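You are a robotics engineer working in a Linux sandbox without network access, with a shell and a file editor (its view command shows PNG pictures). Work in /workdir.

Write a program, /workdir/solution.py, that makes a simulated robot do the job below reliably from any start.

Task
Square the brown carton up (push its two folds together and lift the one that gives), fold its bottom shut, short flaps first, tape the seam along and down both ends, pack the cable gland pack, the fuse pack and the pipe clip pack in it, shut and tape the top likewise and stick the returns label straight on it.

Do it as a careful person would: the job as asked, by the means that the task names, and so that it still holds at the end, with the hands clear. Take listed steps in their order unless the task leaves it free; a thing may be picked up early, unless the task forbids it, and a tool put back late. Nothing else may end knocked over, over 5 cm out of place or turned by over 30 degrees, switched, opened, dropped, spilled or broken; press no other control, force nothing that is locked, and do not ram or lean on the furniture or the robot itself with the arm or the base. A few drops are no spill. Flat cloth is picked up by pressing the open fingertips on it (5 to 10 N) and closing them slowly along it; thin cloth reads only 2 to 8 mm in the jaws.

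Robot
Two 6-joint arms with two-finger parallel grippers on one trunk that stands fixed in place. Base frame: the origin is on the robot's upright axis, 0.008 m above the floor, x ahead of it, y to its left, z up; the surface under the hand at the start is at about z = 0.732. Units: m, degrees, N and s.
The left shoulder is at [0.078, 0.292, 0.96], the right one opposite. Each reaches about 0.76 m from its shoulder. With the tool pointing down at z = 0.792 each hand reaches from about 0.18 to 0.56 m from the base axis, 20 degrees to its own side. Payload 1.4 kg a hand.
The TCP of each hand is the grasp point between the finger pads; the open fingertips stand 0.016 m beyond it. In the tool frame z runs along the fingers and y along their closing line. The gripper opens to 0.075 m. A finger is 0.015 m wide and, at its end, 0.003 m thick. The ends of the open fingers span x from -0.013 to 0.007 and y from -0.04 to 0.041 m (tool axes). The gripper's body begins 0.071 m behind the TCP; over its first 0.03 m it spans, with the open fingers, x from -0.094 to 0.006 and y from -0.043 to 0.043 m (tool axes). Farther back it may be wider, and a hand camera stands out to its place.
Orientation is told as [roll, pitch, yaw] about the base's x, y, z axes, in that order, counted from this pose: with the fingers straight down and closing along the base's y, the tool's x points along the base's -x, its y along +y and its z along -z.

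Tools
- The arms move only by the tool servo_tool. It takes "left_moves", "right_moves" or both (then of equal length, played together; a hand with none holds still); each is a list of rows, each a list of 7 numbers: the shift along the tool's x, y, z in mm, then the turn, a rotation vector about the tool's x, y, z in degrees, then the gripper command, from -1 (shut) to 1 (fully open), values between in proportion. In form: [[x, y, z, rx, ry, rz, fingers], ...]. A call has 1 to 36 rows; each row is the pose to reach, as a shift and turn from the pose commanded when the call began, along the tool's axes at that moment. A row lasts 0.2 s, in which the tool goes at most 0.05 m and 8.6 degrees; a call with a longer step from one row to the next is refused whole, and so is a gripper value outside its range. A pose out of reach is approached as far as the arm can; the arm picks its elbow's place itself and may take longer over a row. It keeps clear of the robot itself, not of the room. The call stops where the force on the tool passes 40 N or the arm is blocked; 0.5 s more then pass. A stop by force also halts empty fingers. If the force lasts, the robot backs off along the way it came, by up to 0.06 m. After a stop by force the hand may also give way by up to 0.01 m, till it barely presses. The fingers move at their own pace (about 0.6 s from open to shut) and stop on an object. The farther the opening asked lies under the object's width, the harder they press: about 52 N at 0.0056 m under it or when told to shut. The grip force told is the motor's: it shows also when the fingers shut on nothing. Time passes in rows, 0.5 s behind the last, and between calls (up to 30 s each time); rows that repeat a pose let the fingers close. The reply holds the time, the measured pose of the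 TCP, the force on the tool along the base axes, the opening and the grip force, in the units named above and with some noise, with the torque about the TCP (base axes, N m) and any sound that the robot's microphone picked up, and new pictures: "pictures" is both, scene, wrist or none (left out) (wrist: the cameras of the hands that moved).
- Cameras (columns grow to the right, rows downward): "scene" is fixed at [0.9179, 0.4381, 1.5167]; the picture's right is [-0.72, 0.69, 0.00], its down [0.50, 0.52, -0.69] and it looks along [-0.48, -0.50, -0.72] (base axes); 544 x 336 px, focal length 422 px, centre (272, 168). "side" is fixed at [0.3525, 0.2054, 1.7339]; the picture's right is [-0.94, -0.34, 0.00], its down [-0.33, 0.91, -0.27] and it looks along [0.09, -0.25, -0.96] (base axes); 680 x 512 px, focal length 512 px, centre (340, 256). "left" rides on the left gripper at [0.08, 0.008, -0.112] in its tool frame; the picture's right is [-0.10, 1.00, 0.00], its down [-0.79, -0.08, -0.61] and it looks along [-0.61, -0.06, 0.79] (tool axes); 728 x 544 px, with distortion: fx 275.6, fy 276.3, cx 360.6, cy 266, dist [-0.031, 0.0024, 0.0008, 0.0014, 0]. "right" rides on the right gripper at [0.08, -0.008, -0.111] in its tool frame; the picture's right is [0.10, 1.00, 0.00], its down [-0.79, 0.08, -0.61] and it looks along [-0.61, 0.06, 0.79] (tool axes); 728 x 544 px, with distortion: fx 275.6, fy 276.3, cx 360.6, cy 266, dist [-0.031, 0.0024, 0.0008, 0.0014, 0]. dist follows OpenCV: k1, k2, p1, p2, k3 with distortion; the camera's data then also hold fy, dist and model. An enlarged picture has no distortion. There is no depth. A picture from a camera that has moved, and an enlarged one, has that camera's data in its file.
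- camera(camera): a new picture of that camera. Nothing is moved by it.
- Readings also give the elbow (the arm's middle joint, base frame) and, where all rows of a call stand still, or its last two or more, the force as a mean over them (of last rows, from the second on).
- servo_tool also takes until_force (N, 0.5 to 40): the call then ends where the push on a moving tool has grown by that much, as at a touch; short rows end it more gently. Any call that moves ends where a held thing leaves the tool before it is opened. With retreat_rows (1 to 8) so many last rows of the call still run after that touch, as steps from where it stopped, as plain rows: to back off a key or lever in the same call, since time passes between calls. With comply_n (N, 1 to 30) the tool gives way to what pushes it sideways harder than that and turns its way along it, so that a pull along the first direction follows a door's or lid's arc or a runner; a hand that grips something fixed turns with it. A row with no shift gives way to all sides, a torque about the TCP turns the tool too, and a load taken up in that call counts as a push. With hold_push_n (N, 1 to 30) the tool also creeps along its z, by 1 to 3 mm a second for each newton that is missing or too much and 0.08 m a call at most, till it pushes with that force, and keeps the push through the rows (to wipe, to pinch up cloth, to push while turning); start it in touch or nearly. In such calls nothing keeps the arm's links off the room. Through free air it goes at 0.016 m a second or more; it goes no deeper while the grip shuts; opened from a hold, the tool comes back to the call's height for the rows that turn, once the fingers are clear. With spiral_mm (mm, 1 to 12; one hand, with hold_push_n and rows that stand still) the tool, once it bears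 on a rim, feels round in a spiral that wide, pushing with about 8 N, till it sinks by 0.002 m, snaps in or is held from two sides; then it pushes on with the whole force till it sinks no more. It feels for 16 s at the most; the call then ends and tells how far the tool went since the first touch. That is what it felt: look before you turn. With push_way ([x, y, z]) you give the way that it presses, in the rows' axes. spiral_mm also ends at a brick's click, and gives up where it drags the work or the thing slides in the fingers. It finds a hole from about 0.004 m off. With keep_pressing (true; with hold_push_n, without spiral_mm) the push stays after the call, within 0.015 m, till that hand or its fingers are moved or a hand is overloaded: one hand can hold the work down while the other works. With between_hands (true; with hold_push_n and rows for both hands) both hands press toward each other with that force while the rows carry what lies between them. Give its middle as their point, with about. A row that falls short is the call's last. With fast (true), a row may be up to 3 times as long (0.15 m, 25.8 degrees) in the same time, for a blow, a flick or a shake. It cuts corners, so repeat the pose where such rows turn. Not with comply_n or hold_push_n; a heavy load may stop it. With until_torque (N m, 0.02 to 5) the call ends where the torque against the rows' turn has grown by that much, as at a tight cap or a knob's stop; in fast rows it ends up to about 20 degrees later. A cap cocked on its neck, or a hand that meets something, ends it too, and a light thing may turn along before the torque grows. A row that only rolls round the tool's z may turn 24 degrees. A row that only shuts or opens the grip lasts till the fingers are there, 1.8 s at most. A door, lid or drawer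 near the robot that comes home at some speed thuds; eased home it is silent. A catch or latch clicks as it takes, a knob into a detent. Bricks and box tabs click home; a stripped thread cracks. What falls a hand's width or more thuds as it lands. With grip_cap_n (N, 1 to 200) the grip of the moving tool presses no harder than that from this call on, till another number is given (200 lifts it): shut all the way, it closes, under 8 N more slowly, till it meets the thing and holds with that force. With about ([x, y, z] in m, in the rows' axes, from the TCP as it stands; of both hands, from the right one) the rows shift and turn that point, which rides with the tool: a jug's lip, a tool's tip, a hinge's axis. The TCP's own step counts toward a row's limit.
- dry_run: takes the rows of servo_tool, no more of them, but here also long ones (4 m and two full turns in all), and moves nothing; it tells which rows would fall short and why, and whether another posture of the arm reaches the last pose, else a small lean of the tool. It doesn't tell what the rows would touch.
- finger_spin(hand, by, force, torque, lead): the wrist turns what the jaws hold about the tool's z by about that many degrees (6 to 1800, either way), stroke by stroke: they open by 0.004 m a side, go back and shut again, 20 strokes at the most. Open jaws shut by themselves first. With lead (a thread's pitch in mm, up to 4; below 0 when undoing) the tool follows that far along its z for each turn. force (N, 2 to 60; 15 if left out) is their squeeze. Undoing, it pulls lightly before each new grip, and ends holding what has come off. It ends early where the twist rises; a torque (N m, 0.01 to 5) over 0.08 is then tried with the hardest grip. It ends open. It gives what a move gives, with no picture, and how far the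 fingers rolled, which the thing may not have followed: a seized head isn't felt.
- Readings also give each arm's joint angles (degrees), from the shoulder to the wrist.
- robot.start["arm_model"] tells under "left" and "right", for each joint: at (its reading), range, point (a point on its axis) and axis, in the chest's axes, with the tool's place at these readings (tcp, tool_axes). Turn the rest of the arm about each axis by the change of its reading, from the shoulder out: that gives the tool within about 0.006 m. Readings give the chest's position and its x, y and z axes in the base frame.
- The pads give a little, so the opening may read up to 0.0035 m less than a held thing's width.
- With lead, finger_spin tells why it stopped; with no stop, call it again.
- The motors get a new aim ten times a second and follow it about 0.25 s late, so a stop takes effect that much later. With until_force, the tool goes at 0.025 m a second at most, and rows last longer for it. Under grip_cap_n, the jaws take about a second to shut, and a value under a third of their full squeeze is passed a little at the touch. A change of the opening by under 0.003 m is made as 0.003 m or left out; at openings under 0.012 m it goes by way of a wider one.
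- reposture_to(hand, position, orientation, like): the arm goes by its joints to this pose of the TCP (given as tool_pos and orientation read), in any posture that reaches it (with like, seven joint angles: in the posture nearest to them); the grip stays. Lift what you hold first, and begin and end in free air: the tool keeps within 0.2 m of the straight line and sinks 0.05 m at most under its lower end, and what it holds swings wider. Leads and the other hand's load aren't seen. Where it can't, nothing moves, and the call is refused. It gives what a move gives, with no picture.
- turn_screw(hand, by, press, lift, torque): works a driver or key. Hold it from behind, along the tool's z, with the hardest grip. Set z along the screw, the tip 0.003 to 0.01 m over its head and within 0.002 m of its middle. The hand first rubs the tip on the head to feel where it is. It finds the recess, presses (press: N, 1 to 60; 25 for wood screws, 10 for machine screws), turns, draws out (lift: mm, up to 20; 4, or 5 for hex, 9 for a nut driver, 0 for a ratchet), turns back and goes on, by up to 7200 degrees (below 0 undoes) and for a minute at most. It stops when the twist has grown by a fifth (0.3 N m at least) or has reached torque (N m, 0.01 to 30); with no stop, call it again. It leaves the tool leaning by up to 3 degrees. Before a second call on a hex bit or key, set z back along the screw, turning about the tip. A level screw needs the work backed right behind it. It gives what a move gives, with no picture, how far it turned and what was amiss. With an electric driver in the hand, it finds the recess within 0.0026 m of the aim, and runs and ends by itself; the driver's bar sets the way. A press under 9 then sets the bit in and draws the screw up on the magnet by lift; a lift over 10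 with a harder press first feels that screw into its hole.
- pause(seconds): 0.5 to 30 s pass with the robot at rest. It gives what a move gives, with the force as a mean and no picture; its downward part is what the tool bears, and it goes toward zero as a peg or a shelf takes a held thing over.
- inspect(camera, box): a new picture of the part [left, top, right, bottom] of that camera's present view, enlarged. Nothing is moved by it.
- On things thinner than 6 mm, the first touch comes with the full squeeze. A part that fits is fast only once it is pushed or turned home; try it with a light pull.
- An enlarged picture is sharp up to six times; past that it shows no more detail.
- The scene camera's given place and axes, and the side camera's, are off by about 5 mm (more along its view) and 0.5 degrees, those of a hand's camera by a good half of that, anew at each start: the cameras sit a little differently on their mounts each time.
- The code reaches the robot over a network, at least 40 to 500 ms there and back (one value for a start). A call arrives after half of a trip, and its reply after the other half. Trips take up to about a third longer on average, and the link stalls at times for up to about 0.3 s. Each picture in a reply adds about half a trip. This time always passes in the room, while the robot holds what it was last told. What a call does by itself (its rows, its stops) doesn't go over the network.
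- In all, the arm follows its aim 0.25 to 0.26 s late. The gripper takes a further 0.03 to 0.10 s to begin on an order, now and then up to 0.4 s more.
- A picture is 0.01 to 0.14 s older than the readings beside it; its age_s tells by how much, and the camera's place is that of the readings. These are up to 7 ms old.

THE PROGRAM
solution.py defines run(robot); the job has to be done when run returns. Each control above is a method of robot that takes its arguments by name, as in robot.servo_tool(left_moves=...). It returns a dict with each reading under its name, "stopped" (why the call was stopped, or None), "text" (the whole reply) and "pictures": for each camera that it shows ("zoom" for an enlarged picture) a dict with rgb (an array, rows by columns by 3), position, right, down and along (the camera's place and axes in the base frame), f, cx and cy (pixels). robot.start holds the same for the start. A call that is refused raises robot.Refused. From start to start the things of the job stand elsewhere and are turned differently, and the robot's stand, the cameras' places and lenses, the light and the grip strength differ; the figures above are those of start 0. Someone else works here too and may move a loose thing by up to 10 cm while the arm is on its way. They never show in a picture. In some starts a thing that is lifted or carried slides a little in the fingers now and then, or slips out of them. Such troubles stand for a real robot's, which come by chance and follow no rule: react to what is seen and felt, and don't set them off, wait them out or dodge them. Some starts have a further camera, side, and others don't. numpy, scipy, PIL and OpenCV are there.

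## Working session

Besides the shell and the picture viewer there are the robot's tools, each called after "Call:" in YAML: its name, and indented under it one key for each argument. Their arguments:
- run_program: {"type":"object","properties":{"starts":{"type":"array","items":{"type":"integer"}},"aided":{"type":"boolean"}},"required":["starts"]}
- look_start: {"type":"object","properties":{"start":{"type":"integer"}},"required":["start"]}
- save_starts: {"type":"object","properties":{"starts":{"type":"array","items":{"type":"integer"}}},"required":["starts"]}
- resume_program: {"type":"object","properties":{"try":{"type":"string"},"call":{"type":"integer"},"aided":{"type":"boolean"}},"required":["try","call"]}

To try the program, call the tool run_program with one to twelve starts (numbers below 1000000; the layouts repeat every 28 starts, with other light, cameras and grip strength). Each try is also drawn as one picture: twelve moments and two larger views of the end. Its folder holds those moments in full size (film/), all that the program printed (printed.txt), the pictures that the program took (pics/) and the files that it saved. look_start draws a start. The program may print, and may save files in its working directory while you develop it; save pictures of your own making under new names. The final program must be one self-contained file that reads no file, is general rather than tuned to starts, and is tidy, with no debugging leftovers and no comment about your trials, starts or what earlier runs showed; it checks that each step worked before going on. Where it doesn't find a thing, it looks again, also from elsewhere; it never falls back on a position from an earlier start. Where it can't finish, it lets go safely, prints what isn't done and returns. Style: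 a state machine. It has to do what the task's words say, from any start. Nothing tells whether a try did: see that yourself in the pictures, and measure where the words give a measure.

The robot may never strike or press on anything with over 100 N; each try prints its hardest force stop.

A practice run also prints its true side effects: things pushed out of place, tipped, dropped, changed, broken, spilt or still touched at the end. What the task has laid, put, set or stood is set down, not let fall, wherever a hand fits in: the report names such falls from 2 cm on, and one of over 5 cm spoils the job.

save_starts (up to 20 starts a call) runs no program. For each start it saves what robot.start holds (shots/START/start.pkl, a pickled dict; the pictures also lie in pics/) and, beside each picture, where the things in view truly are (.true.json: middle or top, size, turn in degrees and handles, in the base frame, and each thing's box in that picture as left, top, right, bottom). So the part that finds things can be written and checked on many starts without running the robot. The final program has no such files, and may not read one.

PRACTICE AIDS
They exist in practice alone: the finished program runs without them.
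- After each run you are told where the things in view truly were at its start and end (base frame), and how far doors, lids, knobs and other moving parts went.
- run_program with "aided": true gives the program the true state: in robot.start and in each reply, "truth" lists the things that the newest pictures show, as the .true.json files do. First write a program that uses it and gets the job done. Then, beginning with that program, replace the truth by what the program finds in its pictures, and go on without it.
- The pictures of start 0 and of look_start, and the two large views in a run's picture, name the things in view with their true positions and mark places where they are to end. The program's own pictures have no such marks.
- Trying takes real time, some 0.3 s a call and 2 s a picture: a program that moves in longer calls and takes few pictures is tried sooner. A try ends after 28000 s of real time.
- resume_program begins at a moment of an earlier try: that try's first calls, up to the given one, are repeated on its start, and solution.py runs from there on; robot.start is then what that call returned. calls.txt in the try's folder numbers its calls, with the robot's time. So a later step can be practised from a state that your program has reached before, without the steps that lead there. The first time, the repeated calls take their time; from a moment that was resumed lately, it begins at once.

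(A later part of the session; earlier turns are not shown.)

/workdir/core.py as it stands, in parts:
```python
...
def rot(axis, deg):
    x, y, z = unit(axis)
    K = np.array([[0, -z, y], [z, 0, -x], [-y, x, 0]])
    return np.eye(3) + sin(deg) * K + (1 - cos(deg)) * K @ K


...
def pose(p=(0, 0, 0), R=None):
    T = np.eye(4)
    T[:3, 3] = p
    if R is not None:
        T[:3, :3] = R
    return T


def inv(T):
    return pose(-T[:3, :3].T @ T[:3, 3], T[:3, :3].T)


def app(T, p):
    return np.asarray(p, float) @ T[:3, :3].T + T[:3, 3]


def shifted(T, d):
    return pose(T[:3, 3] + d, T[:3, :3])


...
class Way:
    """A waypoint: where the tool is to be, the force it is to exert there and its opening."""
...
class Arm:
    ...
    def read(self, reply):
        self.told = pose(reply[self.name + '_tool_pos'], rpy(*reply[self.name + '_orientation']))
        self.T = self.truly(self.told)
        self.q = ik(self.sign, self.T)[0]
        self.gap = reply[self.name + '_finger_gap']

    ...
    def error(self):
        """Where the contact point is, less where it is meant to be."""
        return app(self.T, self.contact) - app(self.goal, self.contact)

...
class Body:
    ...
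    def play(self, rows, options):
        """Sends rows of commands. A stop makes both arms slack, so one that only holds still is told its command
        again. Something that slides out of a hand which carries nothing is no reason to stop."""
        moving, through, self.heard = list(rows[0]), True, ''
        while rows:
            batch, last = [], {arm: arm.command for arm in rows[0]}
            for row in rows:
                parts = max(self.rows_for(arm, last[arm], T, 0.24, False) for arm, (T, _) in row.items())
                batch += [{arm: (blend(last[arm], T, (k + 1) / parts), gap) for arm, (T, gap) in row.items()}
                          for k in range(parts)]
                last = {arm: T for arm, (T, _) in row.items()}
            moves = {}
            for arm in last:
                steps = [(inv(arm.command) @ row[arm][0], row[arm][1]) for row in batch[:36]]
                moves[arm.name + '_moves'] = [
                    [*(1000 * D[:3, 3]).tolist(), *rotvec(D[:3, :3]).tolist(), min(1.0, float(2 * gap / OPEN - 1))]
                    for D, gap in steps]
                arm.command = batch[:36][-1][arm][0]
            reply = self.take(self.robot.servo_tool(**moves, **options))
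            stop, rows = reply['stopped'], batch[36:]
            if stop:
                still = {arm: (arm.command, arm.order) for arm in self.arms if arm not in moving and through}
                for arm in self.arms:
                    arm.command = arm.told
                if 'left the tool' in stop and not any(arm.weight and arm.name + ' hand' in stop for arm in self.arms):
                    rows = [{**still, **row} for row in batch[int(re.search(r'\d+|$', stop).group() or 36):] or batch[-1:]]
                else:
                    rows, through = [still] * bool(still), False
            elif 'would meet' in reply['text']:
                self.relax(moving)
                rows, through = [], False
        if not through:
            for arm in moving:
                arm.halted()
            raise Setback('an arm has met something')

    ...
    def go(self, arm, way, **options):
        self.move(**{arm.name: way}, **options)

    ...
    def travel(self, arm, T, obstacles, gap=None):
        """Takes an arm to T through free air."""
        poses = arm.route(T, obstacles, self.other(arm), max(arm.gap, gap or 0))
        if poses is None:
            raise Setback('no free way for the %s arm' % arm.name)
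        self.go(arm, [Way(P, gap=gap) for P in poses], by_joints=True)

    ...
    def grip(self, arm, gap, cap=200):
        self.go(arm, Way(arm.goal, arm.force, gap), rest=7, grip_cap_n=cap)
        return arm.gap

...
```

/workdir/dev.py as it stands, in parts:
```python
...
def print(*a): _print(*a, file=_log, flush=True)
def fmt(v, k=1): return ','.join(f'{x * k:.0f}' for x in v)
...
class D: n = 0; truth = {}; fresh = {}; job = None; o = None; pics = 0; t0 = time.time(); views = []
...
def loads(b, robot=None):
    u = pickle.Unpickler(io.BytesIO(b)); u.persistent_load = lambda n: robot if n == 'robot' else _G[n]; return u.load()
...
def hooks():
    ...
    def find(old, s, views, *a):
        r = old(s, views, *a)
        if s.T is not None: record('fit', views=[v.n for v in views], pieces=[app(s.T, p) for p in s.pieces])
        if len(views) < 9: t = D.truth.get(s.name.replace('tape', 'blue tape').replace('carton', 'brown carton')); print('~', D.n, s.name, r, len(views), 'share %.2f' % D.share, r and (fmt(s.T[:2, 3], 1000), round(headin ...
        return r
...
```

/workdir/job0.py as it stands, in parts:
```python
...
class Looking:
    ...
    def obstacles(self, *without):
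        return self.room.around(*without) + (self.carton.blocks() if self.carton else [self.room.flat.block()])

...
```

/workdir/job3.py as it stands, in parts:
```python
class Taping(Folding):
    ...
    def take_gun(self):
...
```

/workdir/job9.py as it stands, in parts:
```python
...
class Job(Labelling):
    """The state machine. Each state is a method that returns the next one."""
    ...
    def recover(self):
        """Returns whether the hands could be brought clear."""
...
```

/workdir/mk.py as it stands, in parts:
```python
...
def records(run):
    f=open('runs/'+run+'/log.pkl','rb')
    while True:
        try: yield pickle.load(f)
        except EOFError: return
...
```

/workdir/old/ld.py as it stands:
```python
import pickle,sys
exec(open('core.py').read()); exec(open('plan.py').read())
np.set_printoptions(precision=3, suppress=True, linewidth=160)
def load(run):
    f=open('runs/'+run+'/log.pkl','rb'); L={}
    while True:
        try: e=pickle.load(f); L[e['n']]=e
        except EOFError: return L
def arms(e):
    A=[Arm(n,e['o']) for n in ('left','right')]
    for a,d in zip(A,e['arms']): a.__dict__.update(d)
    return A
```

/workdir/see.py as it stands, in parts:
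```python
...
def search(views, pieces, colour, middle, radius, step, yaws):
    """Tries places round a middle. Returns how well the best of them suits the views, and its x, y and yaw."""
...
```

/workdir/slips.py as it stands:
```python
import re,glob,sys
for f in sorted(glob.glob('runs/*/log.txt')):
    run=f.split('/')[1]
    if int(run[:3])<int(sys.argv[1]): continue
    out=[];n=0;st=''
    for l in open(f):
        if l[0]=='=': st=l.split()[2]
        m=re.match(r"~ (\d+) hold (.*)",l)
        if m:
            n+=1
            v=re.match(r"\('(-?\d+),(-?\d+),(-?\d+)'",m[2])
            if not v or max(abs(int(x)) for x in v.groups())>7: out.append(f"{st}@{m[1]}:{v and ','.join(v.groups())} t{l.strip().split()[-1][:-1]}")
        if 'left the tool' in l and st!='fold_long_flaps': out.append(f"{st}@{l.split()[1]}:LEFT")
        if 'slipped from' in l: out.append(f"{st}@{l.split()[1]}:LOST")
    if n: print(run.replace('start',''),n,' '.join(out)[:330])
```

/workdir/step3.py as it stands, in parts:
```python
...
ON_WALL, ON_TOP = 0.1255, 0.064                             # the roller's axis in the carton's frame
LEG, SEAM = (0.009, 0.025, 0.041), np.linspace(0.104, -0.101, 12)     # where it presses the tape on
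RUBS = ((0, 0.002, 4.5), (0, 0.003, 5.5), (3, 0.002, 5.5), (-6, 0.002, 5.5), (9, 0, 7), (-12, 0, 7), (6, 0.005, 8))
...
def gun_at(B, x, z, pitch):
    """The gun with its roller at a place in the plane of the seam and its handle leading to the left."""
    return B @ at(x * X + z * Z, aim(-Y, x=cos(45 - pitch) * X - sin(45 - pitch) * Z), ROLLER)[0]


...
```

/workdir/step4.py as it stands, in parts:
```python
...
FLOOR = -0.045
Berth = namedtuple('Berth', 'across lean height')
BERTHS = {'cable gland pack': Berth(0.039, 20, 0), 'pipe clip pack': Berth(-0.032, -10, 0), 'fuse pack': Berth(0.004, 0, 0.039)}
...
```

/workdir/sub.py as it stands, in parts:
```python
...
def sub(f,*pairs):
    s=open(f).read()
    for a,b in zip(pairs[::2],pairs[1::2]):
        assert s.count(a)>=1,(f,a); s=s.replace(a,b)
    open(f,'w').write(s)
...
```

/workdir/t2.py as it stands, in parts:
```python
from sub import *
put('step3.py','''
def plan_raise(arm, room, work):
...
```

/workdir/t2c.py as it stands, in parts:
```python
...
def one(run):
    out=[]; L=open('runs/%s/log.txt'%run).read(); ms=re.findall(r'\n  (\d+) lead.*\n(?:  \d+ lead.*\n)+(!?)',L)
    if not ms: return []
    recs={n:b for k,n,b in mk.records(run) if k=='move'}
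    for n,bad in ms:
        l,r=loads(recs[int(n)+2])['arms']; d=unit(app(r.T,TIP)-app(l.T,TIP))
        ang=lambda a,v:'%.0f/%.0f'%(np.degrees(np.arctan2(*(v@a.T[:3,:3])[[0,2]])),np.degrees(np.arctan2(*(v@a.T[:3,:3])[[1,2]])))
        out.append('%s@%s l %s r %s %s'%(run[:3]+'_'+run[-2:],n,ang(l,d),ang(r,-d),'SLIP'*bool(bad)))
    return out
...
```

```bash
cd /workdir && cat step4.py job4.py; for s in 80 86 87 77; do awk '/^= [0-9]* stow_pack/{k++} k==2' runs/124_start$s/log.txt | awk '/take_pack/&&/^=/{exit} {print}' | cut -c1-170 | sed 's/# wall.*@/@/' | tail -n 9; done
```

```text
# ---------------------------------------------------------------- turning the carton over and packing it

PIVOT, ON_ITS_SIDE = (0, 0.04, 0.007), pose((0, 0.03, 0.079), rot(Z, -12) @ rot(X, 90))
FLOOR = -0.045
Berth = namedtuple('Berth', 'across lean height')
BERTHS = {'cable gland pack': Berth(0.039, 20, 0), 'pipe clip pack': Berth(-0.032, -10, 0), 'fuse pack': Berth(0.004, 0, 0.039)}


def packing_holds(pack):
    return pack_holds(pack, (-50, -40, -30), pack.size[0] / 2 - 0.022)


def way_in(B, pack, held):
    """Poses of the tool from above the open carton down to a pack's berth. The hand only just fits in: it goes
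    down midway between the end walls, and leans to lay the pack to one side."""
    across, lean, height = BERTHS[pack.name]
    facing, tilt = rot(Z, heading(-held[:, 0])), np.degrees(np.arccos(-held[2, 2]))
    corners = cuboid(pack.size, pack.middle)
    outline = np.vstack([corners, app(held, [(-0.096, 0, -0.05), (0.099, 0, -0.134)])])

    def tool(least_tilt, up):
        R = rot(X, lean) @ rot(Y, min(0, tilt - least_tilt)) @ facing
        along = outline @ R[0]
        return pose((0.002 - (along.max() + along.min()) / 2, across - min(up, 0.045) * sin(lean),
                     FLOOR + height + up - (corners @ R[2]).min()), R) @ held

    return B @ [tool(60, 0.19 - height), tool(53, 0.11 - height), tool(42, 0.045), tool(40, 0)]


def plan_packing(arm, room, pack, carton):
    holds, around = packing_holds(pack), room.around(*room.packs)
    ways = [way_in(carton.B, pack, held) for held in holds.held]
    cost = Options(arm, ways, [around] * 4, pack.size[1], holds.cost + 6 * (holds.held[:, 2, 2] + cos(45)) ** 2).rating
    cost = rate_holds(arm, pack.T @ holds.taken, room.around(pack) + carton.blocks(), OPEN, cost)
    if cost.min() > 6:
        raise Setback('the %s lies awkwardly' % pack.name)
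    return holds.taken[cost.argmin()], holds.held[cost.argmin()], None


class Packing(Taping):
    """Turning the carton over and filling it."""

    def turn_over(self):
        """From here on the carton's frame points to its top."""
        self.carton = Carton(self.carton.B @ pose(R=rot(X, 180)), 180 - self.carton.corner, OPENED, SHUT)
        return self.turn

    def turn(self):
        """Lifted off its middle, the carton swings round by a quarter turn."""
        distance, angle = apart(self.carton.B, self.work @ ON_ITS_SIDE)
        if distance < 0.035 and angle < 12:
            return self.stand
        self.lift_by_walls(PIVOT, 0.187 if angle > 60 else 0.135, self.work @ ON_ITS_SIDE)
        return self.turn

    def take_pack(self):
        arm, room = self.left, self.room
        pack = next((pack for pack in room.packs if 'pack the ' + pack.name not in self.done), None)
        if pack is None:
            return self.fold_short_flaps
        self.centre()
        try:
            plan_packing(arm, room, pack, self.carton)
        except Setback:
            self.put_aside(pack, app(self.carton.B, rim(0.3, 0.24, FLOOR)))
        self.fetch(arm, pack, lambda: plan_packing(arm, room, pack, self.carton))
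        return self.stow_pack

    def stow_pack(self):
        body, arm, B = self.body, self.left, self.carton.B
        pack = next(pack for pack in self.room.packs if pack.held is not None)
        self.stand_by(self.right, [Balls(arm.balls(ik(arm.sign, way_in(B, pack, pack.held))[0]).reshape(-1, 4))])
        body.travel(arm, way_in(B, pack, pack.held)[0], self.obstacles())
        self.check_hold(arm, pack)
        if self.moved():
            return self.stow_pack
        poses = list(way_in(B, pack, pack.held))
        for k, T in enumerate(poses[:-1]):
            body.go(arm, T, speed=0.06)
            if np.linalg.norm(arm.error()) > 0.018:
                body.go(arm, poses[k::-1], speed=0.06)
                raise Setback('the hand does not go into the carton')
            body.settle(arm, tries=2)
        body.go(arm, [poses[-1], Way(poses[-1], -1.5 * Z)], speed=0.04)
        if arm.error()[2] > 0.02:
            body.go(arm, poses[::-1], speed=0.06)
            raise Setback('the %s does not go down into the carton' % pack.name)
        arm.carry()
        pack.T, pack.held = arm.T @ inv(pack.held), None
        body.go(arm, arm.goal)
        body.grip(arm, pack.size[1] + 0.007)
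        body.go(arm, poses[-2::-1], speed=0.06)
        if not self.inside(pack):
            raise Setback('the %s is not in the carton' % pack.name)
        return self.take_pack

    def inside(self, pack):
        """Looks into the carton from above, and counts a pack as packed if it shows there."""
        self.rest(self.left, self.obstacles(), -20)
        self.look_at(self.right, app(self.carton.B, 0.03 * X), (0.33, 0.38), 0.97)
        amount = self.eyes.view('right').read(pack.colour, app(self.carton.B, grid((-0.1, -0.07), (0.1, 0.07), 0.005, 0)))[0]
        if amount.sum() * 0.005 ** 2 > 0.15 * pack.size[0] * pack.size[1]:
            self.done.add('pack the ' + pack.name)
        return 'pack the ' + pack.name in self.done
  479 stow_pack l 465,-138,830 e 0,3,-1 F -1,1,2 g 49 @448,-94,799 y-46 t90 
  480 settle l 469,-142,832 e 4,-1,1 F -0,-0,2 g 49 @448,-94,799 y-46 t90 
  481 settle l 464,-138,823 e -2,3,-8 F -2,2,5 g 49 @448,-94,799 y-46 t90 
  482 stow_pack l 463,-145,796 e 5,-1,12 F 0,-2,-4 g 49 @451,-96,799 y-46 t90 
  483 stow_pack l 480,-163,799 e 6,-1,13 F 1,-2,-2 g 49 @451,-98,799 y-46 t90 
  484 grip l 480,-165,800 e 6,-4,14 F 0,-1,-2 g 57 @454,-97,799 y-45 t90 
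  485 stow_pack l 483,-159,984 e -1,0,-13 F -3,3,4 g 57 @454,-97,799 y-45 t90 
  486 travel l 289,381,1030 e -4,-3,8 F 1,1,-8 g 0 @454,-97,799 y-45 t90 
  487 travel r 441,-166,968 e 2,2,-4 F -0,-2,2 g 0 @454,-97,799 y-45 t90 
  465 stow_pack l 461,-130,825 e -1,4,-1 F -0,0,2 g 49 @440,-85,794 y-45 t90 
  466 settle l 465,-135,829 e 4,-1,2 F -0,-0,2 g 49 @440,-85,794 y-45 t90 
  467 settle l 461,-133,824 e -0,2,-3 F -1,-0,2 g 49 @440,-85,794 y-45 t90 
  468 stow_pack l 459,-136,788 e 5,2,8 F 0,-2,-4 g 49 @441,-86,794 y-45 t90 
  469 stow_pack l 478,-155,796 e 5,2,9 F 1,-3,-3 g 49 @441,-86,794 y-45 t90 
  470 grip l 478,-156,797 e 5,-0,10 F 1,-2,-2 g 57 @443,-85,794 y-44 t90 
  471 stow_pack l 483,-154,987 e 0,-1,-11 F -3,3,4 g 57 @443,-85,794 y-44 t90 
  472 travel l 293,381,1031 e 1,-4,10 F 1,2,-10 g 0 @443,-85,794 y-44 t90 
  473 travel r 437,-161,965 e 1,1,-3 F 1,-1,1 g 0 @443,-85,794 y-44 t90 
  463 stow_pack l 455,-160,892 e -0,-1,0 F 1,-1,-1 g 49 @436,-107,783 y-45 t90 
  464 stow_pack l 452,-156,822 e -0,-0,3 F 0,0,-0 g 49 @436,-107,783 y-45 t90 
  465 settle l 454,-156,819 e 1,-0,0 F 0,-0,-1 g 49 @436,-107,783 y-45 t90 
  466 stow_pack l 452,-163,785 e 7,-4,12 F 1,-2,-5 g 49 @436,-107,783 y-45 t90 
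  467 stow_pack l 471,-182,787 e 8,-4,13 F 1,-2,-4 g 49 @436,-107,783 y-45 t90 
  468 grip l 472,-184,790 e 8,-5,15 F 2,-2,-4 g 57 @439,-107,783 y-44 t90 
  469 stow_pack l 476,-176,983 e 2,0,-4 F -1,2,2 g 57 @439,-107,783 y-44 t90 
  470 travel l 292,385,1022 e -0,0,0 F -0,0,-0 g 0 @439,-107,783 y-44 t90 
  471 travel r 429,-183,959 e 2,-0,-1 F 0,-0,1 g 0 @439,-107,783 y-44 t90 
  462 stow_pack l 468,-132,835 e 1,3,-2 F -1,1,3 g 48 @453,-82,801 y-46 t90 
  463 settle l 469,-135,837 e 2,-0,1 F -1,1,3 g 48 @453,-82,801 y-46 t90 
  464 settle l 469,-134,837 e 2,0,1 F -1,1,3 g 48 @453,-82,801 y-46 t90 
  465 stow_pack l 459,-135,786 e -1,3,-4 F -0,-0,-1 g 48 @454,-81,801 y-46 t90 
  466 stow_pack l 476,-153,788 e -1,3,-4 F -0,-0,1 g 48 @454,-81,801 y-46 t90 
  467 grip l 477,-154,789 e -0,1,-2 F -0,-0,1 g 57 @454,-80,801 y-45 t90 
  468 stow_pack l 485,-154,994 e -1,-0,-9 F -3,4,4 g 57 @454,-80,801 y-45 t90 
  469 travel l 292,384,1029 e -1,-1,7 F 1,1,-7 g 0 @454,-80,801 y-45 t90 
  470 travel r 442,-160,975 e 0,1,-3 F 1,-0,1 g 0 @454,-80,801 y-45 t90 
```

```bash
cd /workdir && cat ld.py | cut -c1-260; sed -n 1,50p dev.py | cut -c1-330
```

```text
import mk,sys,glob
exec(compile(mk.source()+open('dev.py').read(),'solution.py','exec')); print=_print
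def load(run,kind): return [(n,loads(b)) for k,n,b in mk.records(run) if k==kind]
def state(run,name,k=0): return [e for n,e in load(run,'state') if e['state']==name][k]
def draw(v,*shapes,w=None):
    im=(v.rgb*(1-0.4*v.hidden[...,None]*[0,1,0])).clip(0,255).astype('u1')[...,::-1].copy()
    for pieces,c in zip(shapes,[(0,255,0),(0,0,255),(255,0,255)]*9):
        for p in v.project(v.outline(pieces,0.006)[0]): cv2.circle(im,(int(p[0]+.5),int(p[1]+.5)),1,c,-1)
    return im
def sheet(ims,cols,w):
    h=w*3//4; o=[]
    for i in ims:
        k=min(w/i.shape[1],h/i.shape[0]); i=cv2.resize(i,None,fx=k,fy=k,interpolation=cv2.INTER_AREA)[:h,:w]; c=np.zeros((h,w,3),'u1'); c[:i.shape[0],:i.shape[1]]=i; o.append(c)
    o+=[o[0]*0]*(-len(o)%cols); cv2.imwrite('v/m.png',np.vstack([np.hstack(o[i:i+cols]) for i in range(0,len(o),cols)]))
def true_pose(name,T):
    t=T[{'carton':'brown carton','tape gun':'blue tape gun'}.get(name,name)]; R=rot(Z,t['yaw'])
    p=np.array(t['centre'])+R@{'carton':[.075,0,0],'tape gun':[.038,.003,0],'leaflet':[0,-.0965,0]}.get(name,[0,0,0]); p[2]=T['fuse pack']['foot_top_z'][0]
    return pose(p,R)
def exact(T):
    ref={'':(0,0),' left wall':(-.035,0),' back wall':(.15,0),' right wall':(.185,0)}
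    for e,s in (('top',1),('bottom',-1)): ref.update({' front %s flap'%e:(0,s*.088),' back %s flap'%e:(.15,s*.088),' left %s flap'%e:(-.035,s*.0845),' right %s flap'%e:(.185,s*.0845)})
    a=np.array([(*v,0) for k,v in ref.items() if 'brown carton'+k in T])-[.075,0,0]; b=np.array([T['brown carton'+k]['centre'] for k in ref if 'brown carton'+k in T])
    r=least_squares(lambda x:(app(place(x,0),a)-b)[:,:2].ravel(),[*b.mean(0)[:2],T['brown carton']['yaw']]); return np.r_[r.x,T['brown carton']['centre'][2]-.002]
def fits(run,*ns,w=400,cols=4):
    V={n:e['view'] for n,e in [(n,loads(b)) for k,n,b in mk.records(run) if k=='view' and any(m-5<=n<=m for m in ns)]}
    sheet([draw(V[k],e['pieces']) for n,e in load(run,'fit') if n in ns for k in e['views']],cols,w)
def arms_at(run,m): return [loads(b)['arms'] for k,n,b in mk.records(run) if k in('move','view') and n==m][0]
def pics(run,*ns): return [loads(b)['view'].rgb.clip(0,255).astype('u1')[...,::-1] for k,n,b in mk.records(run.replace('_','_start')) if k=='view' and n in ns]
def vw(run,n): return [loads(b) for k,m,b in mk.records(run.replace('_','_start')) if k=='view' and m==n][0]


# ================================================================ development harness (not part of the final program)
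import pickle, io, time, traceback
np.set_printoptions(precision=3, suppress=True, linewidth=160)
_G = globals(); _print = print; _log = _pk = None
def print(*a): _print(*a, file=_log, flush=True)
def fmt(v, k=1): return ','.join(f'{x * k:.0f}' for x in v)
def leeway(sign, T):
    q, slack = ik(sign, T); return np.minimum(np.minimum(q - JOINT_LOW, JOINT_HIGH - q).min(-1), slack * 1000)
Load.__new__.__defaults__ = (0,)
class D: n = 0; truth = {}; fresh = {}; job = None; o = None; pics = 0; t0 = time.time(); views = []
class Counted:
    def __init__(s, r): s.r = r; s.start = r.start; s.Refused = r.Refused
    def __getattr__(s, name):
        def call(**kw):
            D.n += 1
            return getattr(s.r, name)(**kw)
        return call
class Pk(pickle.Pickler):
    def persistent_id(s, o):
        if isinstance(o, Counted): return 'robot'
        if isinstance(o, type) and _G.get(o.__name__) is o: return o.__name__
def dumps(o):
    f = io.BytesIO(); Pk(f).dump(o); return f.getvalue()
def loads(b, robot=None):
    u = pickle.Unpickler(io.BytesIO(b)); u.persistent_load = lambda n: robot if n == 'robot' else _G[n]; return u.load()
def _vget(v):
    d = dict(v.__dict__, colours={}); d['rgb'] = cv2.imencode('.jpg', (v.rgb / v.gains).clip(0, 255).round().astype('u1'), [1, 97, 7, 0x111111])[1]; d['hidden'] = cv2.imencode('.png', v.hidden)[1]; return d
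def _vset(v, d):
    v.__dict__.update(d); v.rgb = cv2.imdecode(d['rgb'], 1).astype('f4') * v.gains; v.hidden = cv2.imdecode(d['hidden'], 0)
View.__getstate__, View.__setstate__ = _vget, _vset
def patch(cls):
    def deco(f):
        old = getattr(cls, f.__name__); setattr(cls, f.__name__, lambda s, *a, **k: f(old, s, *a, **k)); return _G.get(f.__name__)
    return deco
def record(kind, **k): pickle.dump((kind, D.n, dumps(dict(k, truth=D.truth, fresh=list(D.fresh)))), _pk); _pk.flush()
def carton_text():
    c = D.fresh.get('brown carton')
    d = {''.join(w[0] for w in n.split()[2:]): t['now'] for n, t in D.fresh.items() if 'now' in t}
    w = d.get('lw', d.get('rw', 180 - d.get('bw', 999)))
    return 'wall %.0f ' % w + ' '.join(f'{k}={v:.0f}' for k, v in sorted(d.items()) if k[-1] == 'f' and abs(v) > 1.5) + (' @%s y%.0f t%.0f' % (fmt(np.add(c['centre'], D.fresh.get('brown carton back wall', c)['centre']), 500), c['yaw'], c['tilt']) if c else '')
def arm_text(a): return f"{a.name[0]} {fmt(app(a.T, a.contact), 1000)} e {fmt(a.error(), 1000)} F {fmt(a.push())} g {a.gap * 1000:.0f}"
def hooks():
    @patch(Body)
    def take(old, s, o):
        D.fresh = {t['name']: t for t in o.get('truth') or []}; D.truth.update(D.fresh); D.o = o
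        if o.get('stopped'): print('!STOP', D.n, o['stopped'][:150])
        for k in o:
            if 'out of reach' in k: print('!SHORT', D.n, k[:5], str(o[k])[-90:])
```

```bash
cd /workdir && python3 - <<'E'
s=open('dev.py').read()
s=s.replace("*[fmt(s.T[2, :3], 100), t and t['tilt']] * s.fallen)","*([fmt(s.T[2, :3], 100), t and t['tilt']] if s.fallen else []))")
open('dev.py','w').write(s)
E
cat > pk.py <<'E'
import sys; A=sys.argv[1:]
exec(open('ld.py').read())
for run in [d[5:] for x in A for d in sorted(glob.glob('runs/'+x.replace('_','_start')+'*'))]:
    L=open('runs/%s/log.txt'%run).read().split('\n')
    st=[int(l.split()[1]) for l in L if l.startswith('= ') and l.split()[2]=='stow_pack']
    if not st: continue
    gs=[int(l.split()[0]) for l in L if l.startswith('  ') and l.split()[1]=='grip' and any(0<int(l.split()[0])-s<18 for s in st) and int(l.split()[0])>st[0] and 55<int(l.split()[9])<64]
    R={n:loads(b) for k,n,b in mk.records(run) if k=='move' and any(-2<=n-g<=3 for g in gs)}
    out=run
    for g,name in zip(gs,['cable gland pack','pipe clip pack','fuse pack']):
        o=[]
        for n in (g-1,g+3):
            T=R[n]['truth']; c=T['brown carton']; B=pose((np.add(c['centre'],T['brown carton back wall']['centre']))/2,rot(Z,c['yaw'])); t=T[name]
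            o.append('%s%s t%.0f y%.0f'%('' if name in R[n]['fresh'] else '?',fmt(app(inv(B),t['centre'])-[0,0,FLOOR],1000),t['tilt'],(t['yaw']-c['yaw']+90)%180-90))
        e=[l for l in L if l.startswith('  %d '%(g-1))][0].split()[5]
        out+=' | %s e%s '%(name[0],e)+' > '.join(o)
    print(out)
E
python3 pk.py 124 119 110
```

```text
124_start77 | c e-4,3,-6 37,30,30 t22 y-4 > 41,34,19 t0 y-9 | p e-1,3,-4 40,-29,28 t14 y3 > 42,-34,18 t0 y1 | f e-2,3,-2 48,5,53 t9 y0 > 53,4,49 t3 y0
124_start78 | c e-4,-1,-5 40,27,31 t21 y-3 > 43,32,20 t0 y-4 | p e2,-1,-0 51,-28,31 t15 y1 > 54,-33,19 t0 y0
124_start79 | c e-3,0,-4 44,28,32 t22 y-4 > 46,31,20 t0 y-3 | p e2,-3,3 50,-28,34 t14 y2 > 53,-32,19 t0 y3 | f e-4,5,-5 46,2,53 t8 y0 > 49,2,49 t3 y-1
124_start80 | c e-1,-3,-2 45,27,35 t24 y-4 > 48,28,20 t0 y-4 | p e6,-1,13 47,-24,49 t18 y2 > 53,-30,19 t0 y1 | f e0,2,-3 49,2,50 t0 y0 > 48,3,50 t0 y0
124_start81 | c e-3,2,-9 40,30,31 t22 y-2 > 42,33,20 t0 y-6 | p e0,-1,-3 46,-29,32 t13 y1 > 49,-33,19 t0 y1 | f e-3,5,-8 45,4,53 t7 y0 > 50,4,50 t3 y0
124_start86 | c e-4,2,-7 36,30,20 t4 y0 > 37,30,20 t0 y-1
124_start87 | c e-3,-0,-3 45,28,29 t23 y1 > 47,32,20 t0 y-8 | p e8,-4,13 54,-24,46 t14 y0 > 56,-29,19 t0 y-1 | f e-5,2,-6 47,2,53 t8 y0 > 52,1,50 t3 y0
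119_start57 | c e-3,1,-3 47,29,29 t21 y1 > 46,33,20 t0 y-2 | p e2,-2,7 57,-32,34 t10 y-1 > 57,-30,19 t0 y-2 | f e1,-2,-4 62,0,50 t0 y0 > 62,-1,49 t3 y0
119_start71 | c e-5,5,-11 36,31,30 t21 y-3 > 40,37,20 t0 y-7 | p e-1,4,-8 41,-24,30 t11 y3 > 46,-27,19 t0 y2 | f e-3,3,-7 49,3,54 t8 y-1 > 53,2,50 t3 y-2
119_start75 | c e-5,3,-9 36,28,30 t22 y-2 > 37,34,20 t0 y-7 | p e-1,-0,-2 45,-28,31 t13 y2 > 48,-32,19 t0 y3 | f e-4,1,-6 48,-0,53 t8 y1 > 51,-0,49 t3 y0
119_start76 | c e-3,2,-7 39,30,31 t21 y-3 > 42,35,20 t0 y-9 | p e7,-3,15 49,-21,48 t15 y1 > 54,-26,19 t0 y0
119_start90
110_start68 | c e-4,0,-7 42,28,31 t22 y-3 > 45,31,20 t0 y-8 | p e-0,-1,-2 47,-29,31 t14 y2 > 50,-34,19 t0 y3 | f e-1,-0,-1 49,1,50 t1 y1 > 49,1,50 t3 y1
110_start69 | c e-5,2,-9 41,27,32 t21 y-4 > 44,30,20 t0 y-3 | p e1,0,-2 50,-30,34 t14 y2 > 54,-30,19 t0 y3
110_start73 | c e-4,5,-7 37,35,32 t22 y-5 > 40,38,20 t0 y-3 | p e4,2,8 49,-17,43 t14 y4 > 51,-22,19 t0 y2 | f e-1,1,-2 55,9,50 t0 y0 > 56,8,50 t4 y0
110_start74 | c e-4,3,-7 41,30,32 t23 y-3 > 45,36,20 t0 y-4 | p e-2,2,-1 44,-32,19 t0 y2 > 44,-32,19 t0 y2
```

```bash
cd /workdir && for a in "124_start80 47[789]|48[0-4]" "124_start87 46[2-8]" "124_start86 46[4-9]|470"; do set -- $a; grep -E "^  ($2) " runs/$1/log.txt | sed 's/ [blfr]bf=[0-9]*//g; s/stow_pack/s/'; done; sed -n '/^def pack_holds/,/^def /p' step1.py; grep -n "FINGER_BALLS =" -A6 core.py
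```

```text
  477 s l 467,-142,905 e -1,2,1 F -1,1,3 g 49 # wall 88 @448,-94,799 y-46 t90 
  478 settle l 468,-143,904 e 0,1,1 F -1,2,3 g 49 # wall 88 @448,-94,799 y-46 t90 
  479 s l 465,-138,830 e 0,3,-1 F -1,1,2 g 49 # wall 88 @448,-94,799 y-46 t90 
  480 settle l 469,-142,832 e 4,-1,1 F -0,-0,2 g 49 # wall 88 @448,-94,799 y-46 t90 
  481 settle l 464,-138,823 e -2,3,-8 F -2,2,5 g 49 # wall 88 @448,-94,799 y-46 t90 
  482 s l 463,-145,796 e 5,-1,12 F 0,-2,-4 g 49 # wall 88 @451,-96,799 y-46 t90 
  483 s l 480,-163,799 e 6,-1,13 F 1,-2,-2 g 49 # wall 88 @451,-98,799 y-46 t90 
  484 grip l 480,-165,800 e 6,-4,14 F 0,-1,-2 g 57 # wall 88 @454,-97,799 y-45 t90 
  462 settle l 458,-162,977 e 2,-2,1 F -1,1,1 g 49 # wall 88 @436,-107,783 y-45 t90 
  463 s l 455,-160,892 e -0,-1,0 F 1,-1,-1 g 49 # wall 88 @436,-107,783 y-45 t90 
  464 s l 452,-156,822 e -0,-0,3 F 0,0,-0 g 49 # wall 88 @436,-107,783 y-45 t90 
  465 settle l 454,-156,819 e 1,-0,0 F 0,-0,-1 g 49 # wall 88 @436,-107,783 y-45 t90 
  466 s l 452,-163,785 e 7,-4,12 F 1,-2,-5 g 49 # wall 88 @436,-107,783 y-45 t90 
  467 s l 471,-182,787 e 8,-4,13 F 1,-2,-4 g 49 # wall 88 @436,-107,783 y-45 t90 
  468 grip l 472,-184,790 e 8,-5,15 F 2,-2,-4 g 57 # wall 88 @439,-107,783 y-44 t90 
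  464 settle l 466,-137,897 e 1,1,-2 F -1,1,3 g 49 # wall 87 @440,-85,794 y-45 t90 
  465 s l 461,-130,825 e -1,4,-1 F -0,0,2 g 49 # wall 87 @440,-85,794 y-45 t90 
  466 settle l 465,-135,829 e 4,-1,2 F -0,-0,2 g 49 # wall 87 @440,-85,794 y-45 t90 
  467 settle l 461,-133,824 e -0,2,-3 F -1,-0,2 g 49 # wall 87 @440,-85,794 y-45 t90 
  468 s l 459,-136,788 e 5,2,8 F 0,-2,-4 g 49 # wall 87 @441,-86,794 y-45 t90 
  469 s l 478,-155,796 e 5,2,9 F 1,-3,-3 g 49 # wall 87 @441,-86,794 y-45 t90 
  470 grip l 478,-156,797 e 5,-0,10 F 1,-2,-2 g 57 # wall 87 @443,-85,794 y-44 t90 
def pack_holds(pack, tilts=range(-60, 61, 10), along=0.0, rolls=(-20, -10, 0, 10, 20)):
    """Ways to take a pack across its width. Taken with the jaws askew, it rights itself between them."""
    ways = [(yaw, tilt, roll) for yaw in (0, 180) for tilt in tilts for roll in rolls]
    tip = max(0.006, pack.size[2] - 0.024) * Z
    held = np.array([at(tip + along * cos(yaw) * X, rot(Z, yaw) @ rot(Y, tilt) @ DOWN)[0] for yaw, tilt, _ in ways])
    taken = np.array([shifted(turned(T, tip, X, roll), max(0, 0.04 * sin(abs(roll)) + 0.003 - tip[2]) * Z)
                      for T, (_, _, roll) in zip(held, ways)])
    return Holds(taken, held, np.array([(tilt / 50) ** 2 + (roll / 400 / pack.size[2]) ** 2 for _, tilt, roll in ways]))


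def plan_carry(arm, thing, holds, spots, around, cost=0.0):
170:FINGER_BALLS = np.array([(1, 1, 12, 5), (-3, 2, 0, 8), (-3, 4, -16, 9), (-18, 4, -18, 9), (-6, 10, -34, 12),
171-                         (-30, 10, -36, 12), (-8, 13, -55, 14), (-33, 13, -55, 14), (-58, 13, -55, 14),
172-                         (-83, 13, -60, 14)]) / 1000
173-HAND_BALLS = np.array([(x, y, -75, 18) for x in (-9, -44, -79) for y in (-30, 0, 30)]
174-                      + [(-44, 0, z, 34) for z in (-105, -135, -165, -190)]
175-                      + [(x, 0, -122, 10) for x in (0, 20, 40, 60)] + [(87, 0, -122, 17), (-83, 0, -100, 20)]) / 1000
176-
```

```bash
cd /workdir && cat job3.py; cat ends.py | cut -c1-250
```

```text
class Taping(Folding):
    """Taping the seam of whichever end is up."""

    def turn_gun(self):
        """The wrist cannot take the gun in the working hold as it lies, so it is first laid down turned."""
        gun = self.room.gun
        self.park = self.fetch(self.right, gun, lambda: plan_park(self.right, self.room, self.work))
        self.home = gun.T if self.home is None else self.home
        self.put(self.right, gun, self.park)
        return self.fold_short_flaps

    def take_gun(self):
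        gun, holds = self.room.gun, Holds(WORKING_HOLD[None], WORKING_HOLD[None], 0)

        def planner():
            return plan_carry(self.right, gun, holds, gun.T[None], self.obstacles(gun))

        self.centre((1, 3))
        try:
            planner()
        except Setback:
            self.turn_gun()
        self.fetch(self.right, gun, planner)
        return self.cover

    def cover(self):
        """The left hand shuts both long flaps and stays on them."""
        body, arm, gun, B = self.body, self.left, self.room.gun, self.locate((1, 3))
        R = plan_cover(arm, B, self.room.around(), gun_balls(self.right, gun, B, [(SEAM[2], ON_TOP, -35)])[:1]).poses[0, :3, :3]
        body.travel(arm, shifted(covering(B, R, 45).T, 0.05 * Z), self.obstacles(), OPEN)
        if self.moved():
            return self.cover
        body.go(arm, covering(B, R, 40), speed=0.08)
        body.settle(arm, tries=1)
        force = 0
        for angle in (52, 60, 68, 76, 84, 90):
            body.go(arm, covering(B, R, angle, force + 2.5), speed=0.06, rest=1)
            force = min(20, arm.resistance(-Z))
        body.go(arm, covering(B, R, 90, 24), speed=0.06, rest=1)
        if not -0.035 < arm.error()[2] < 0.004:
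            raise Setback('the long flaps do not shut')
        self.carton.upper = SHUT
        self.glimpse()
        return self.start_tape

    def roll(self, stations, pitch, force=0.0, toward=None):
        """Leads the roller through stations (x, z) of the carton's frame, pressing toward a direction of that frame.
        If the left hand is on the carton it pushes against that. Returns whether tape was heard to come off the roll."""
        B, (left, right), heard = self.carton.B, self.body.arms, ''
        normals = [] if toward is None else [B[:3, :3] @ toward]
        push = force * sum(normals, 0 * Z)
        brace = Way(left.goal, [*(-0.7 * push[:2]), left.force[2]]) if left.force.any() else None
        for x, z in stations:
            right.correct(normals)
            self.body.move(brace, Way(gun_at(B, x, z, pitch) @ self.room.gun.held, push), speed=0.03)
            heard += self.body.heard
            if right.gap < 0.01:
                self.check_hold(right, self.room.gun)
            if np.linalg.norm(right.error()) > 0.025:
                raise Setback('the roller is off the seam')
        self.torn |= 'snap' in heard
        return 'rip' in heard

    def stick(self, stations, pitch, toward):
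        """Rolls the tape on. Where none comes off the roll, the gun is swung a little to either side and pressed harder."""
        gun, missed, ahead = self.room.gun, 0, unit(np.subtract(stations[1], stations[0]))

        def swing(station, angle):
            eased = self.roll([station], pitch, 0, toward)
            gun.held = gun.held @ pose(R=rot(Y, angle))
            gun.burden(self.right, gun.held)
            return self.roll([station], pitch, 0, toward) or eased

        for station in stations:
            for angle, lead, force in RUBS:
                if angle and swing(station, angle) or self.roll([station + lead * ahead], pitch, force, toward):
                    missed = 0
                    break
            else:
                missed += 1
            if missed > 1:
                raise Setback('the tape does not stick')

    def start_tape(self):
        """Tapes up the right end and as far along the seam as the left hand leaves room. The roller tells if the carton gives way."""
        self.body.travel(self.right, gun_at(self.carton.B, 0.16, LEG[0], -35) @ self.room.gun.held, self.obstacles())
        self.check_hold(self.right, self.room.gun)
        self.roll([(0.14, LEG[0]), (0.134, LEG[0])], -35)
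        self.torn = False
        self.stick([(ON_WALL, z) for z in LEG], -35, -X)
        self.roll([(ON_WALL, 0.043)], -35, 3, -X)
        self.carton.B = self.carton.B @ pose(min(0, self.right.error() @ self.carton.B[:3, 0] + 0.004) * X)
        self.roll([(ON_WALL, 0.05)], -35, 1.5, -X)
        self.roll([(0.128, 0.06), (0.127, 0.069), (0.118, 0.072), (0.102, 0.069)], -35)
        self.stick([(x, ON_TOP) for x in SEAM[:3]], -35, -Z)
        self.withdraw(self.left)
        return self.finish_tape

    def finish_tape(self):
        """Tapes the rest of the seam and down the left end, and draws the gun away until the tape parts."""
        body, (left, right), gun, B = self.body, self.body.arms, self.room.gun, self.locate()
        self.stick([(x, ON_TOP) for x in SEAM[3:]], -18, -Z)
        self.roll([(-0.103, ON_TOP)], -18, 3, -Z)
        self.roll([(-0.108, ON_TOP)], -18, 1.5, -Z)
        self.roll([(-0.114, 0.07)], -12)
        self.roll([(-0.126, 0.069)], -4)
        self.roll([(-0.133, 0.06), (-0.133, 0.042)], 5)
        steady, force = plan_steady(body.arms, gun, B, self.room.around(), 0.008 * self.setbacks['finish_tape'])
        body.travel(left, backed(steady, 0.03), self.obstacles(), 0)
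        body.go(left, [steady, Way(steady, -force / 2 * Z), Way(steady, -force * Z)], speed=0.04)
        self.roll([(-ON_WALL, LEG[2])], 5, 2, X)
        self.stick([(-ON_WALL, z) for z in LEG[::-1]], 5, X)
        self.roll([(-ON_WALL, LEG[0]), (-0.135, LEG[0])], 5)
        self.withdraw(left)
        self.roll([(-0.15, LEG[0])], 5)
        body.go(right, plan_cut(right, gun, B, self.obstacles(), left).poses[-1], speed=0.04)
        if 'snap' not in body.heard:
            raise Setback('the tape has not parted')
        if self.torn and self.setbacks['finish_tape'] < 2:
            raise Setback('the tape has torn on the way')
        self.done.add('tape the ' + self.carton.upper_end())
        return self.park_gun

    def park_gun(self):
        if self.room.gun.held is not None:
            self.put(self.right, self.room.gun, self.park)
        return self.return_gun if self.carton.upper_end() == 'top' else self.turn_over

    def return_gun(self):
        gun = self.room.gun
        self.put(self.right, gun, self.fetch(self.right, gun, lambda: plan_return(self.right, gun, self.home, self.obstacles(gun))))
        distance, angle = apart(*(T @ pose(gun.middle) for T in (gun.T, self.home)))
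        if distance > 0.04 or angle > 25:
            return self.return_gun
        self.done.add('put the tape gun back')
        return self.take_label
"""ends.py RUN_start from to ...: best rectified views of left end, top, right end"""
import sys; A=sys.argv[1:]; sys.argv=sys.argv[:1]
exec(open('ld.py').read())
def ends(run,a,b):
    run=run.replace('_','_start'); L=open('runs/%s/log.txt'%run).read()
    c=[m for m in re.finditer(r'~ (\d+) carton (0\.\d+|1\.0) \d+ share \S+ (\S+) y(\S+)',L) if int(m[1])<=b][-1]
    B=pose(np.array(eval(c[3]))/1000,rot(Z,float(c[4]))); V=[loads(bb)['view'] for k,n,bb in mk.records(run) if k=='view' and a<=n<=b]; ims=[]
    for F,w in ((pose((-.114,0,0),rot(Y,-90)),.06),(pose((0,0,.0545)),.12),(pose((.114,0,0),rot(Y,90)),.06)):
        F=B@F; P=app(F,grid((-w,-.06),(w,.06),.001,0))
        def q(v): d=v.T[:3,3]-F[:3,3]; return (unit(d)@F[:3,2])*v.read('light',P)[1].mean()**3*min(v.f[0],900)/np.linalg.norm(d)
        v=max(V,key=q); ims.append(sample(v.rgb,v.project(P)).clip(0,255).astype('u1')[...,::-1]*(q(v)>0))
    return np.hstack(ims)
R=[ends(A[i],int(A[i+1]),int(A[i+2])) for i in range(0,len(A),3)]; R+=[R[0]*0]*(len(R)%2)
cv2.imwrite('v/m.png',np.vstack([np.hstack(R[i:i+2]) for i in range(0,len(R),2)]))
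```

```bash
cd /workdir && cat sub.py && python3 - <<'E'
from sub import *
sub('core.py',"""        moving, through, self.heard = list(rows[0]), True, ''
""","""        moving, through, self.heard, patience = list(rows[0]), True, '', len(rows)
""","""                if 'left the tool' in stop and not any(arm.weight and arm.name + ' hand' in stop for arm in self.arms):
                    rows = [{**still, **row} for row in batch[int(re.search(r'\\d+|$', stop).group() or 36):] or batch[-1:]]
                else:
                    rows, through = [still] * bool(still), False
""","""                through &= 'left the tool' in stop and not any(arm.weight and arm.name + ' hand' in stop for arm in self.arms)
                rows, patience = [still] * bool(still), patience - 1
                if through and patience > 0:
                    rows = [{**still, **row} for row in batch[int(re.search(r'\\d+|$', stop).group() or 36):] or batch[-1:]]
""")
sub('step3.py',"LEG, SEAM = (0.009, 0.025, 0.041)","LEG, SEAM = (0.006, 0.023, 0.041)")
sub('step4.py',"Berth(-0.032, -10, 0)","Berth(-0.034, -10, 0)")
sub('job4.py',"""        body.go(arm, [poses[-1], Way(poses[-1], -1.5 * Z)], speed=0.04)
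        if arm.error()[2] > 0.02:
""","""        for aside in np.outer([0, 0.005, 0.009], np.sign(BERTHS[pack.name].across) * B[:3, 1]):
            above, down = (shifted(T, aside) for T in poses[-2:])
            body.go(arm, [above, down, Way(down, -1.5 * Z)], speed=0.04)
            if arm.error()[2] < 0.005:
                break
        if arm.error()[2] > 0.02:
""")
E
python3 slips.py 93 2>&1 | cut -c1-170 | tail -n 50
```

```text
import re
def sub(f,*pairs):
    s=open(f).read()
    for a,b in zip(pairs[::2],pairs[1::2]):
        assert s.count(a)>=1,(f,a); s=s.replace(a,b)
    open(f,'w').write(s)
def put(f,code):
    """replace (or append) the functions/methods given in code"""
    s=open(f).read(); ind=re.match(r'\n*( *)',code).group(1)
    for part in re.split(r'\n+(?=%s(?:def|class) )'%ind,code.strip('\n')):
        head=re.match(r' *(?:def|class) \w+',part).group()
        m=re.search(r'^%s\b.*?(?=\n+ {0,%d}\S|\n*\Z)'%(re.escape(head),len(ind)),s,re.M|re.S)
        s=s[:m.start()]+part+s[m.end():] if m else s.rstrip('\n')+('\n\n' if ind else '\n\n\n')+part+'\n'
    open(f,'w').write(s)
093_34 15 
093_36 2 
093_47 16 
093_53 4 
094_56 7 
094_58 9 turn@400:LOST turn@the:LOST
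094_59 4 
094_60 4 
094_62 4 
094_64 5 turn@388:LOST turn@the:LOST turn@412:LOST turn@the:LOST
103_64 17 turn@389:LOST turn@the:LOST take_pack@456:None t0 stow_pack@479:None t32 stow_pack@479:LOST stow_pack@the:LOST take_pack@543:None t2 take_pack@560:None t1 take_
104_65 25 take_gun@239:None t0 take_gun@255:None t1 take_gun@275:None t0 take_gun@292:None t1 take_gun@308:None t2 take_gun@328:None t1 take_gun@346:None t1 take_gun@381:
104_66 5 arrange@89:None t1
104_67 30 take_gun@219:None t1 take_gun@239:None t1 take_gun@256:None t1 take_gun@275:None t1 take_gun@293:None t0 take_gun@312:None t1 take_gun@331:None t1 take_gun@369:
104_69 8 arrange@99:None t2 arrange@115:None t3 arrange@132:None t2 arrange@150:None t2 arrange@167:-2,0,-8 t2 arrange@169:None t1
104_70 34 take_gun@377:None t1 take_gun@393:None t1 take_gun@409:None t1 take_gun@425:None t2 take_gun@441:None t1 take_gun@457:None t1 take_gun@473:None t1 take_gun@500:
104_71 5 arrange@144:9,0,-3 t0
104_72 5 arrange@70:None t1
110_27 15 
110_57 30 arrange@93:-3,-0,-12 t1 arrange@111:None t0 arrange@131:None t1 arrange@151:-5,0,-12 t2 arrange@169:-3,0,-12 t1 arrange@193:LEFT arrange@the:LOST turn@559:LOST 
110_66 5 arrange@69:10,0,3 t0
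110_68 19 turn@718:LOST turn@the:LOST take_pack@784:-1,0,-8 t0
110_69 19 arrange@95:-2,0,-8 t2 stow_pack@425:None t35 take_pack@454:4,0,-14 t1 take_pack@474:3,0,-9 t7 take_pack@496:3,0,-14 t1
110_71 2 
110_73 26 start_tape@448:-0,0,-8 t6 turn@595:LOST turn@the:LOST take_pack@710:-7,0,-8 t1 take_pack@729:-5,0,-9 t0 take_pack@750:-5,0,-10 t0 take_pack@771:-7,0,-9 t1
110_74 18 
111_74 1 
119_27 7 
119_57 30 arrange@86:None t1 arrange@100:-3,-0,-10 t1 take_gun@457:16,0,-26 t0 stow_pack@665:LEFT stow_pack@the:LOST
119_66 4 
119_69 2 
119_71 16 park_gun@357:3,0,17 t14 take_pack@459:-6,0,-9 t10 park_gun@691:2,0,24 t18
119_75 20 
119_76 19 start_tape@685:LEFT start_tape@the:LOST
119_90 21 
121_69 2 
122_75 3 
123_75 1 exp@735:LEFT
124_77 19 take_pack@434:-4,0,-15 t0
124_78 16 take_pack@428:-0,0,-9 t1
124_79 16 park_gun@638:-11,0,-7 t3
124_80 21 arrange@83:LEFT
124_81 20 
124_86 20 
124_87 20 
```

```bash
cd /workdir && python3 - <<'E'
from sub import *
sub('core.py',"True, '', len(rows)","True, '', len(rows) + 2","if arm not in moving and through}","if arm not in moving and through and patience}")
E
cat > x1.py <<'E'
def exp(self):
    body, arm, gun = self.body, self.right, self.room.gun
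    for x, y, z, pitch in DROPS:
        try:
            self.take_gun()
            body.travel(arm, gun_at(self.carton.B @ pose(y * Y), x, z, pitch) @ gun.held, self.obstacles())
            body.grip(arm, 0.05); body.grip(arm, 0)
            print('! DROPPED', D.n, x, y, z, pitch, arm.gap)
        except Setback as e:
            print('!EXP', e)
        r = self.recover(); print('! RECOVERED', D.n, r, fmt(gun.T[:3, 3], 1000), fmt(gun.T[2, :3], 100), D.truth.get('blue tape gun'))
        if not r: break
DROPS = [(0.2, -0.08, 0.0, -35), (0.22, -0.1, -0.03, 0), (0.24, -0.1, 0.03, -15), (0.2, -0.12, -0.06, -35)]
Job.exp = exp
E
python3 mk.py 124_start78 take_gun as=exp x1.py
```

```text
resume 124_start78 215
```

Call:
resume_program:
  try: "124_start78"
  call: 215
  aided: true

```text
start 78: the program ran to its end; ended at 433 s after 57 calls; force stops 0; side effects: none; picture: runs/125_start78/film.png
truly, at the start (base frame, m): brown carton middle [0.388, 0.018, 0.74], turned -83.0 degrees; cable gland pack middle [0.334, 0.222, 0.758], turned -67.0 degrees; brown carton inside top [0.344, 0.013, 0.817], turned -83.0 degrees; fuse pack middle [0.437, 0.199, 0.748], turned -172.0 degrees; pipe clip pack middle [0.287, 0.366, 0.757], turned -46.0 degrees; returns label middle [0.553, 0.252, 0.814], turned -97.0 degrees; brown carton left bottom flap middle [0.299, 0.043, 0.747], turned to 0.0 degrees (shut 90.0, open 0.0); brown carton front bottom flap middle [0.3, 0.008, 0.74], turned to 0.0 degrees (shut 90.0, open 0.0); brown carton left wall middle [0.384, 0.053, 0.747], turned to 2.0 degrees (shut 90.0, open 0.0); brown carton back bottom flap middle [0.318, -0.141, 0.749], turned to 0.0 degrees (shut 90.0, open 0.0); brown carton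 back wall middle [0.406, -0.13, 0.749], turned to 178.0 degrees (shut 90.0, open 0.0); brown carton right bottom flap middle [0.326, -0.176, 0.743], turned to -0.0 degrees (shut 90.0, open 0.0); brown carton left top flap middle [0.468, 0.064, 0.747], turned to 0.0 degrees (shut 90.0, open 0.0); brown carton front top flap middle [0.476, 0.029, 0.74], turned to 0.0 degrees (shut 90.0, open 0.0); brown carton right wall middle [0.411, -0.166, 0.743], turned to 2.0 degrees (shut 90.0, open 0.0); label feeder middle [0.579, 0.249, 0.776], turned -97.0 degrees
truly, at the end (base frame, m): brown carton middle [0.367, -0.148, 0.865], turned -42.0 degrees; cable gland pack middle [0.334, 0.222, 0.758], turned -67.0 degrees; brown carton inside top [0.418, -0.091, 0.909], turned -42.0 degrees; fuse pack middle [0.437, 0.199, 0.748], turned -172.0 degrees; pipe clip pack middle [0.287, 0.366, 0.757], turned -46.0 degrees; returns label middle [0.553, 0.252, 0.814], turned -97.0 degrees; blue tape gun middle [0.603, -0.371, 0.788], turned 130.0 degrees; brown carton right wall middle [0.504, -0.167, 0.865], turned to 87.5 degrees (shut 90.0, open 0.0); brown carton right top flap middle [0.503, -0.167, 0.78], turned to -0.0 degrees (shut 90.0, open 0.0); brown carton right bottom flap middle [0.476, -0.141, 0.912], turned to 88.7 degrees (shut 90.0, open 0.0); brown carton left wall middle [0.336, -0.018, 0.865], turned to 87.5 degrees (shut 90.0, open 0.0); brown carton left bottom flap middle [0.364, -0.045, 0.912], turned to 88.7 degrees (shut 90.0, open 0.0); brown carton front top flap middle [0.367, -0.147, 0.776], turned to 1.4 degrees (shut 90.0, open 0.0); brown carton front bottom flap middle [0.387, -0.125, 0.939], turned to 52.9 degrees (shut 90.0, open 0.0); label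 feeder middle [0.579, 0.249, 0.776], turned -97.0 degrees; brown carton back bottom flap middle [0.453, -0.06, 0.939], turned to 51.8 degrees (shut 90.0, open 0.0)
truly, parts that move: brown carton left bottom flap turns from 90 (shut) to 0 (open) degrees: 0 at the start, 0 to 118.4 on the way, 88.7 at the end; brown carton front bottom flap turns from 90 (shut) to 0 (open) degrees: 0 at the start, -1 to 90.3 on the way, 52.9 at the end; brown carton left wall turns from 90 (shut) to 0 (open) degrees: 2 at the start, 2 to 135 on the way, 87.5 at the end; brown carton back bottom flap turns from 90 (shut) to 0 (open) degrees: 0 at the start, -9.2 to 90.3 on the way, 51.8 at the end; brown carton back wall turns from 90 (shut) to 0 (open) degrees: 178 at the start, 45 to 178 on the way, 92.5 at the end; brown carton right bottom flap turns from 90 (shut) to 0 (open) degrees: -0 at the start, -0 to 111.5 on the way, 88.7 at the end; brown carton left top flap turns from 90 (shut) to 0 (open) degrees: 0 at the start, 0 to 0 on the way, 0 at the end; brown carton front top flap turns from 90 (shut) to 0 (open) degrees: 0 at the start, -4.5 to 2.2 on the way, 1.4 at the end
```

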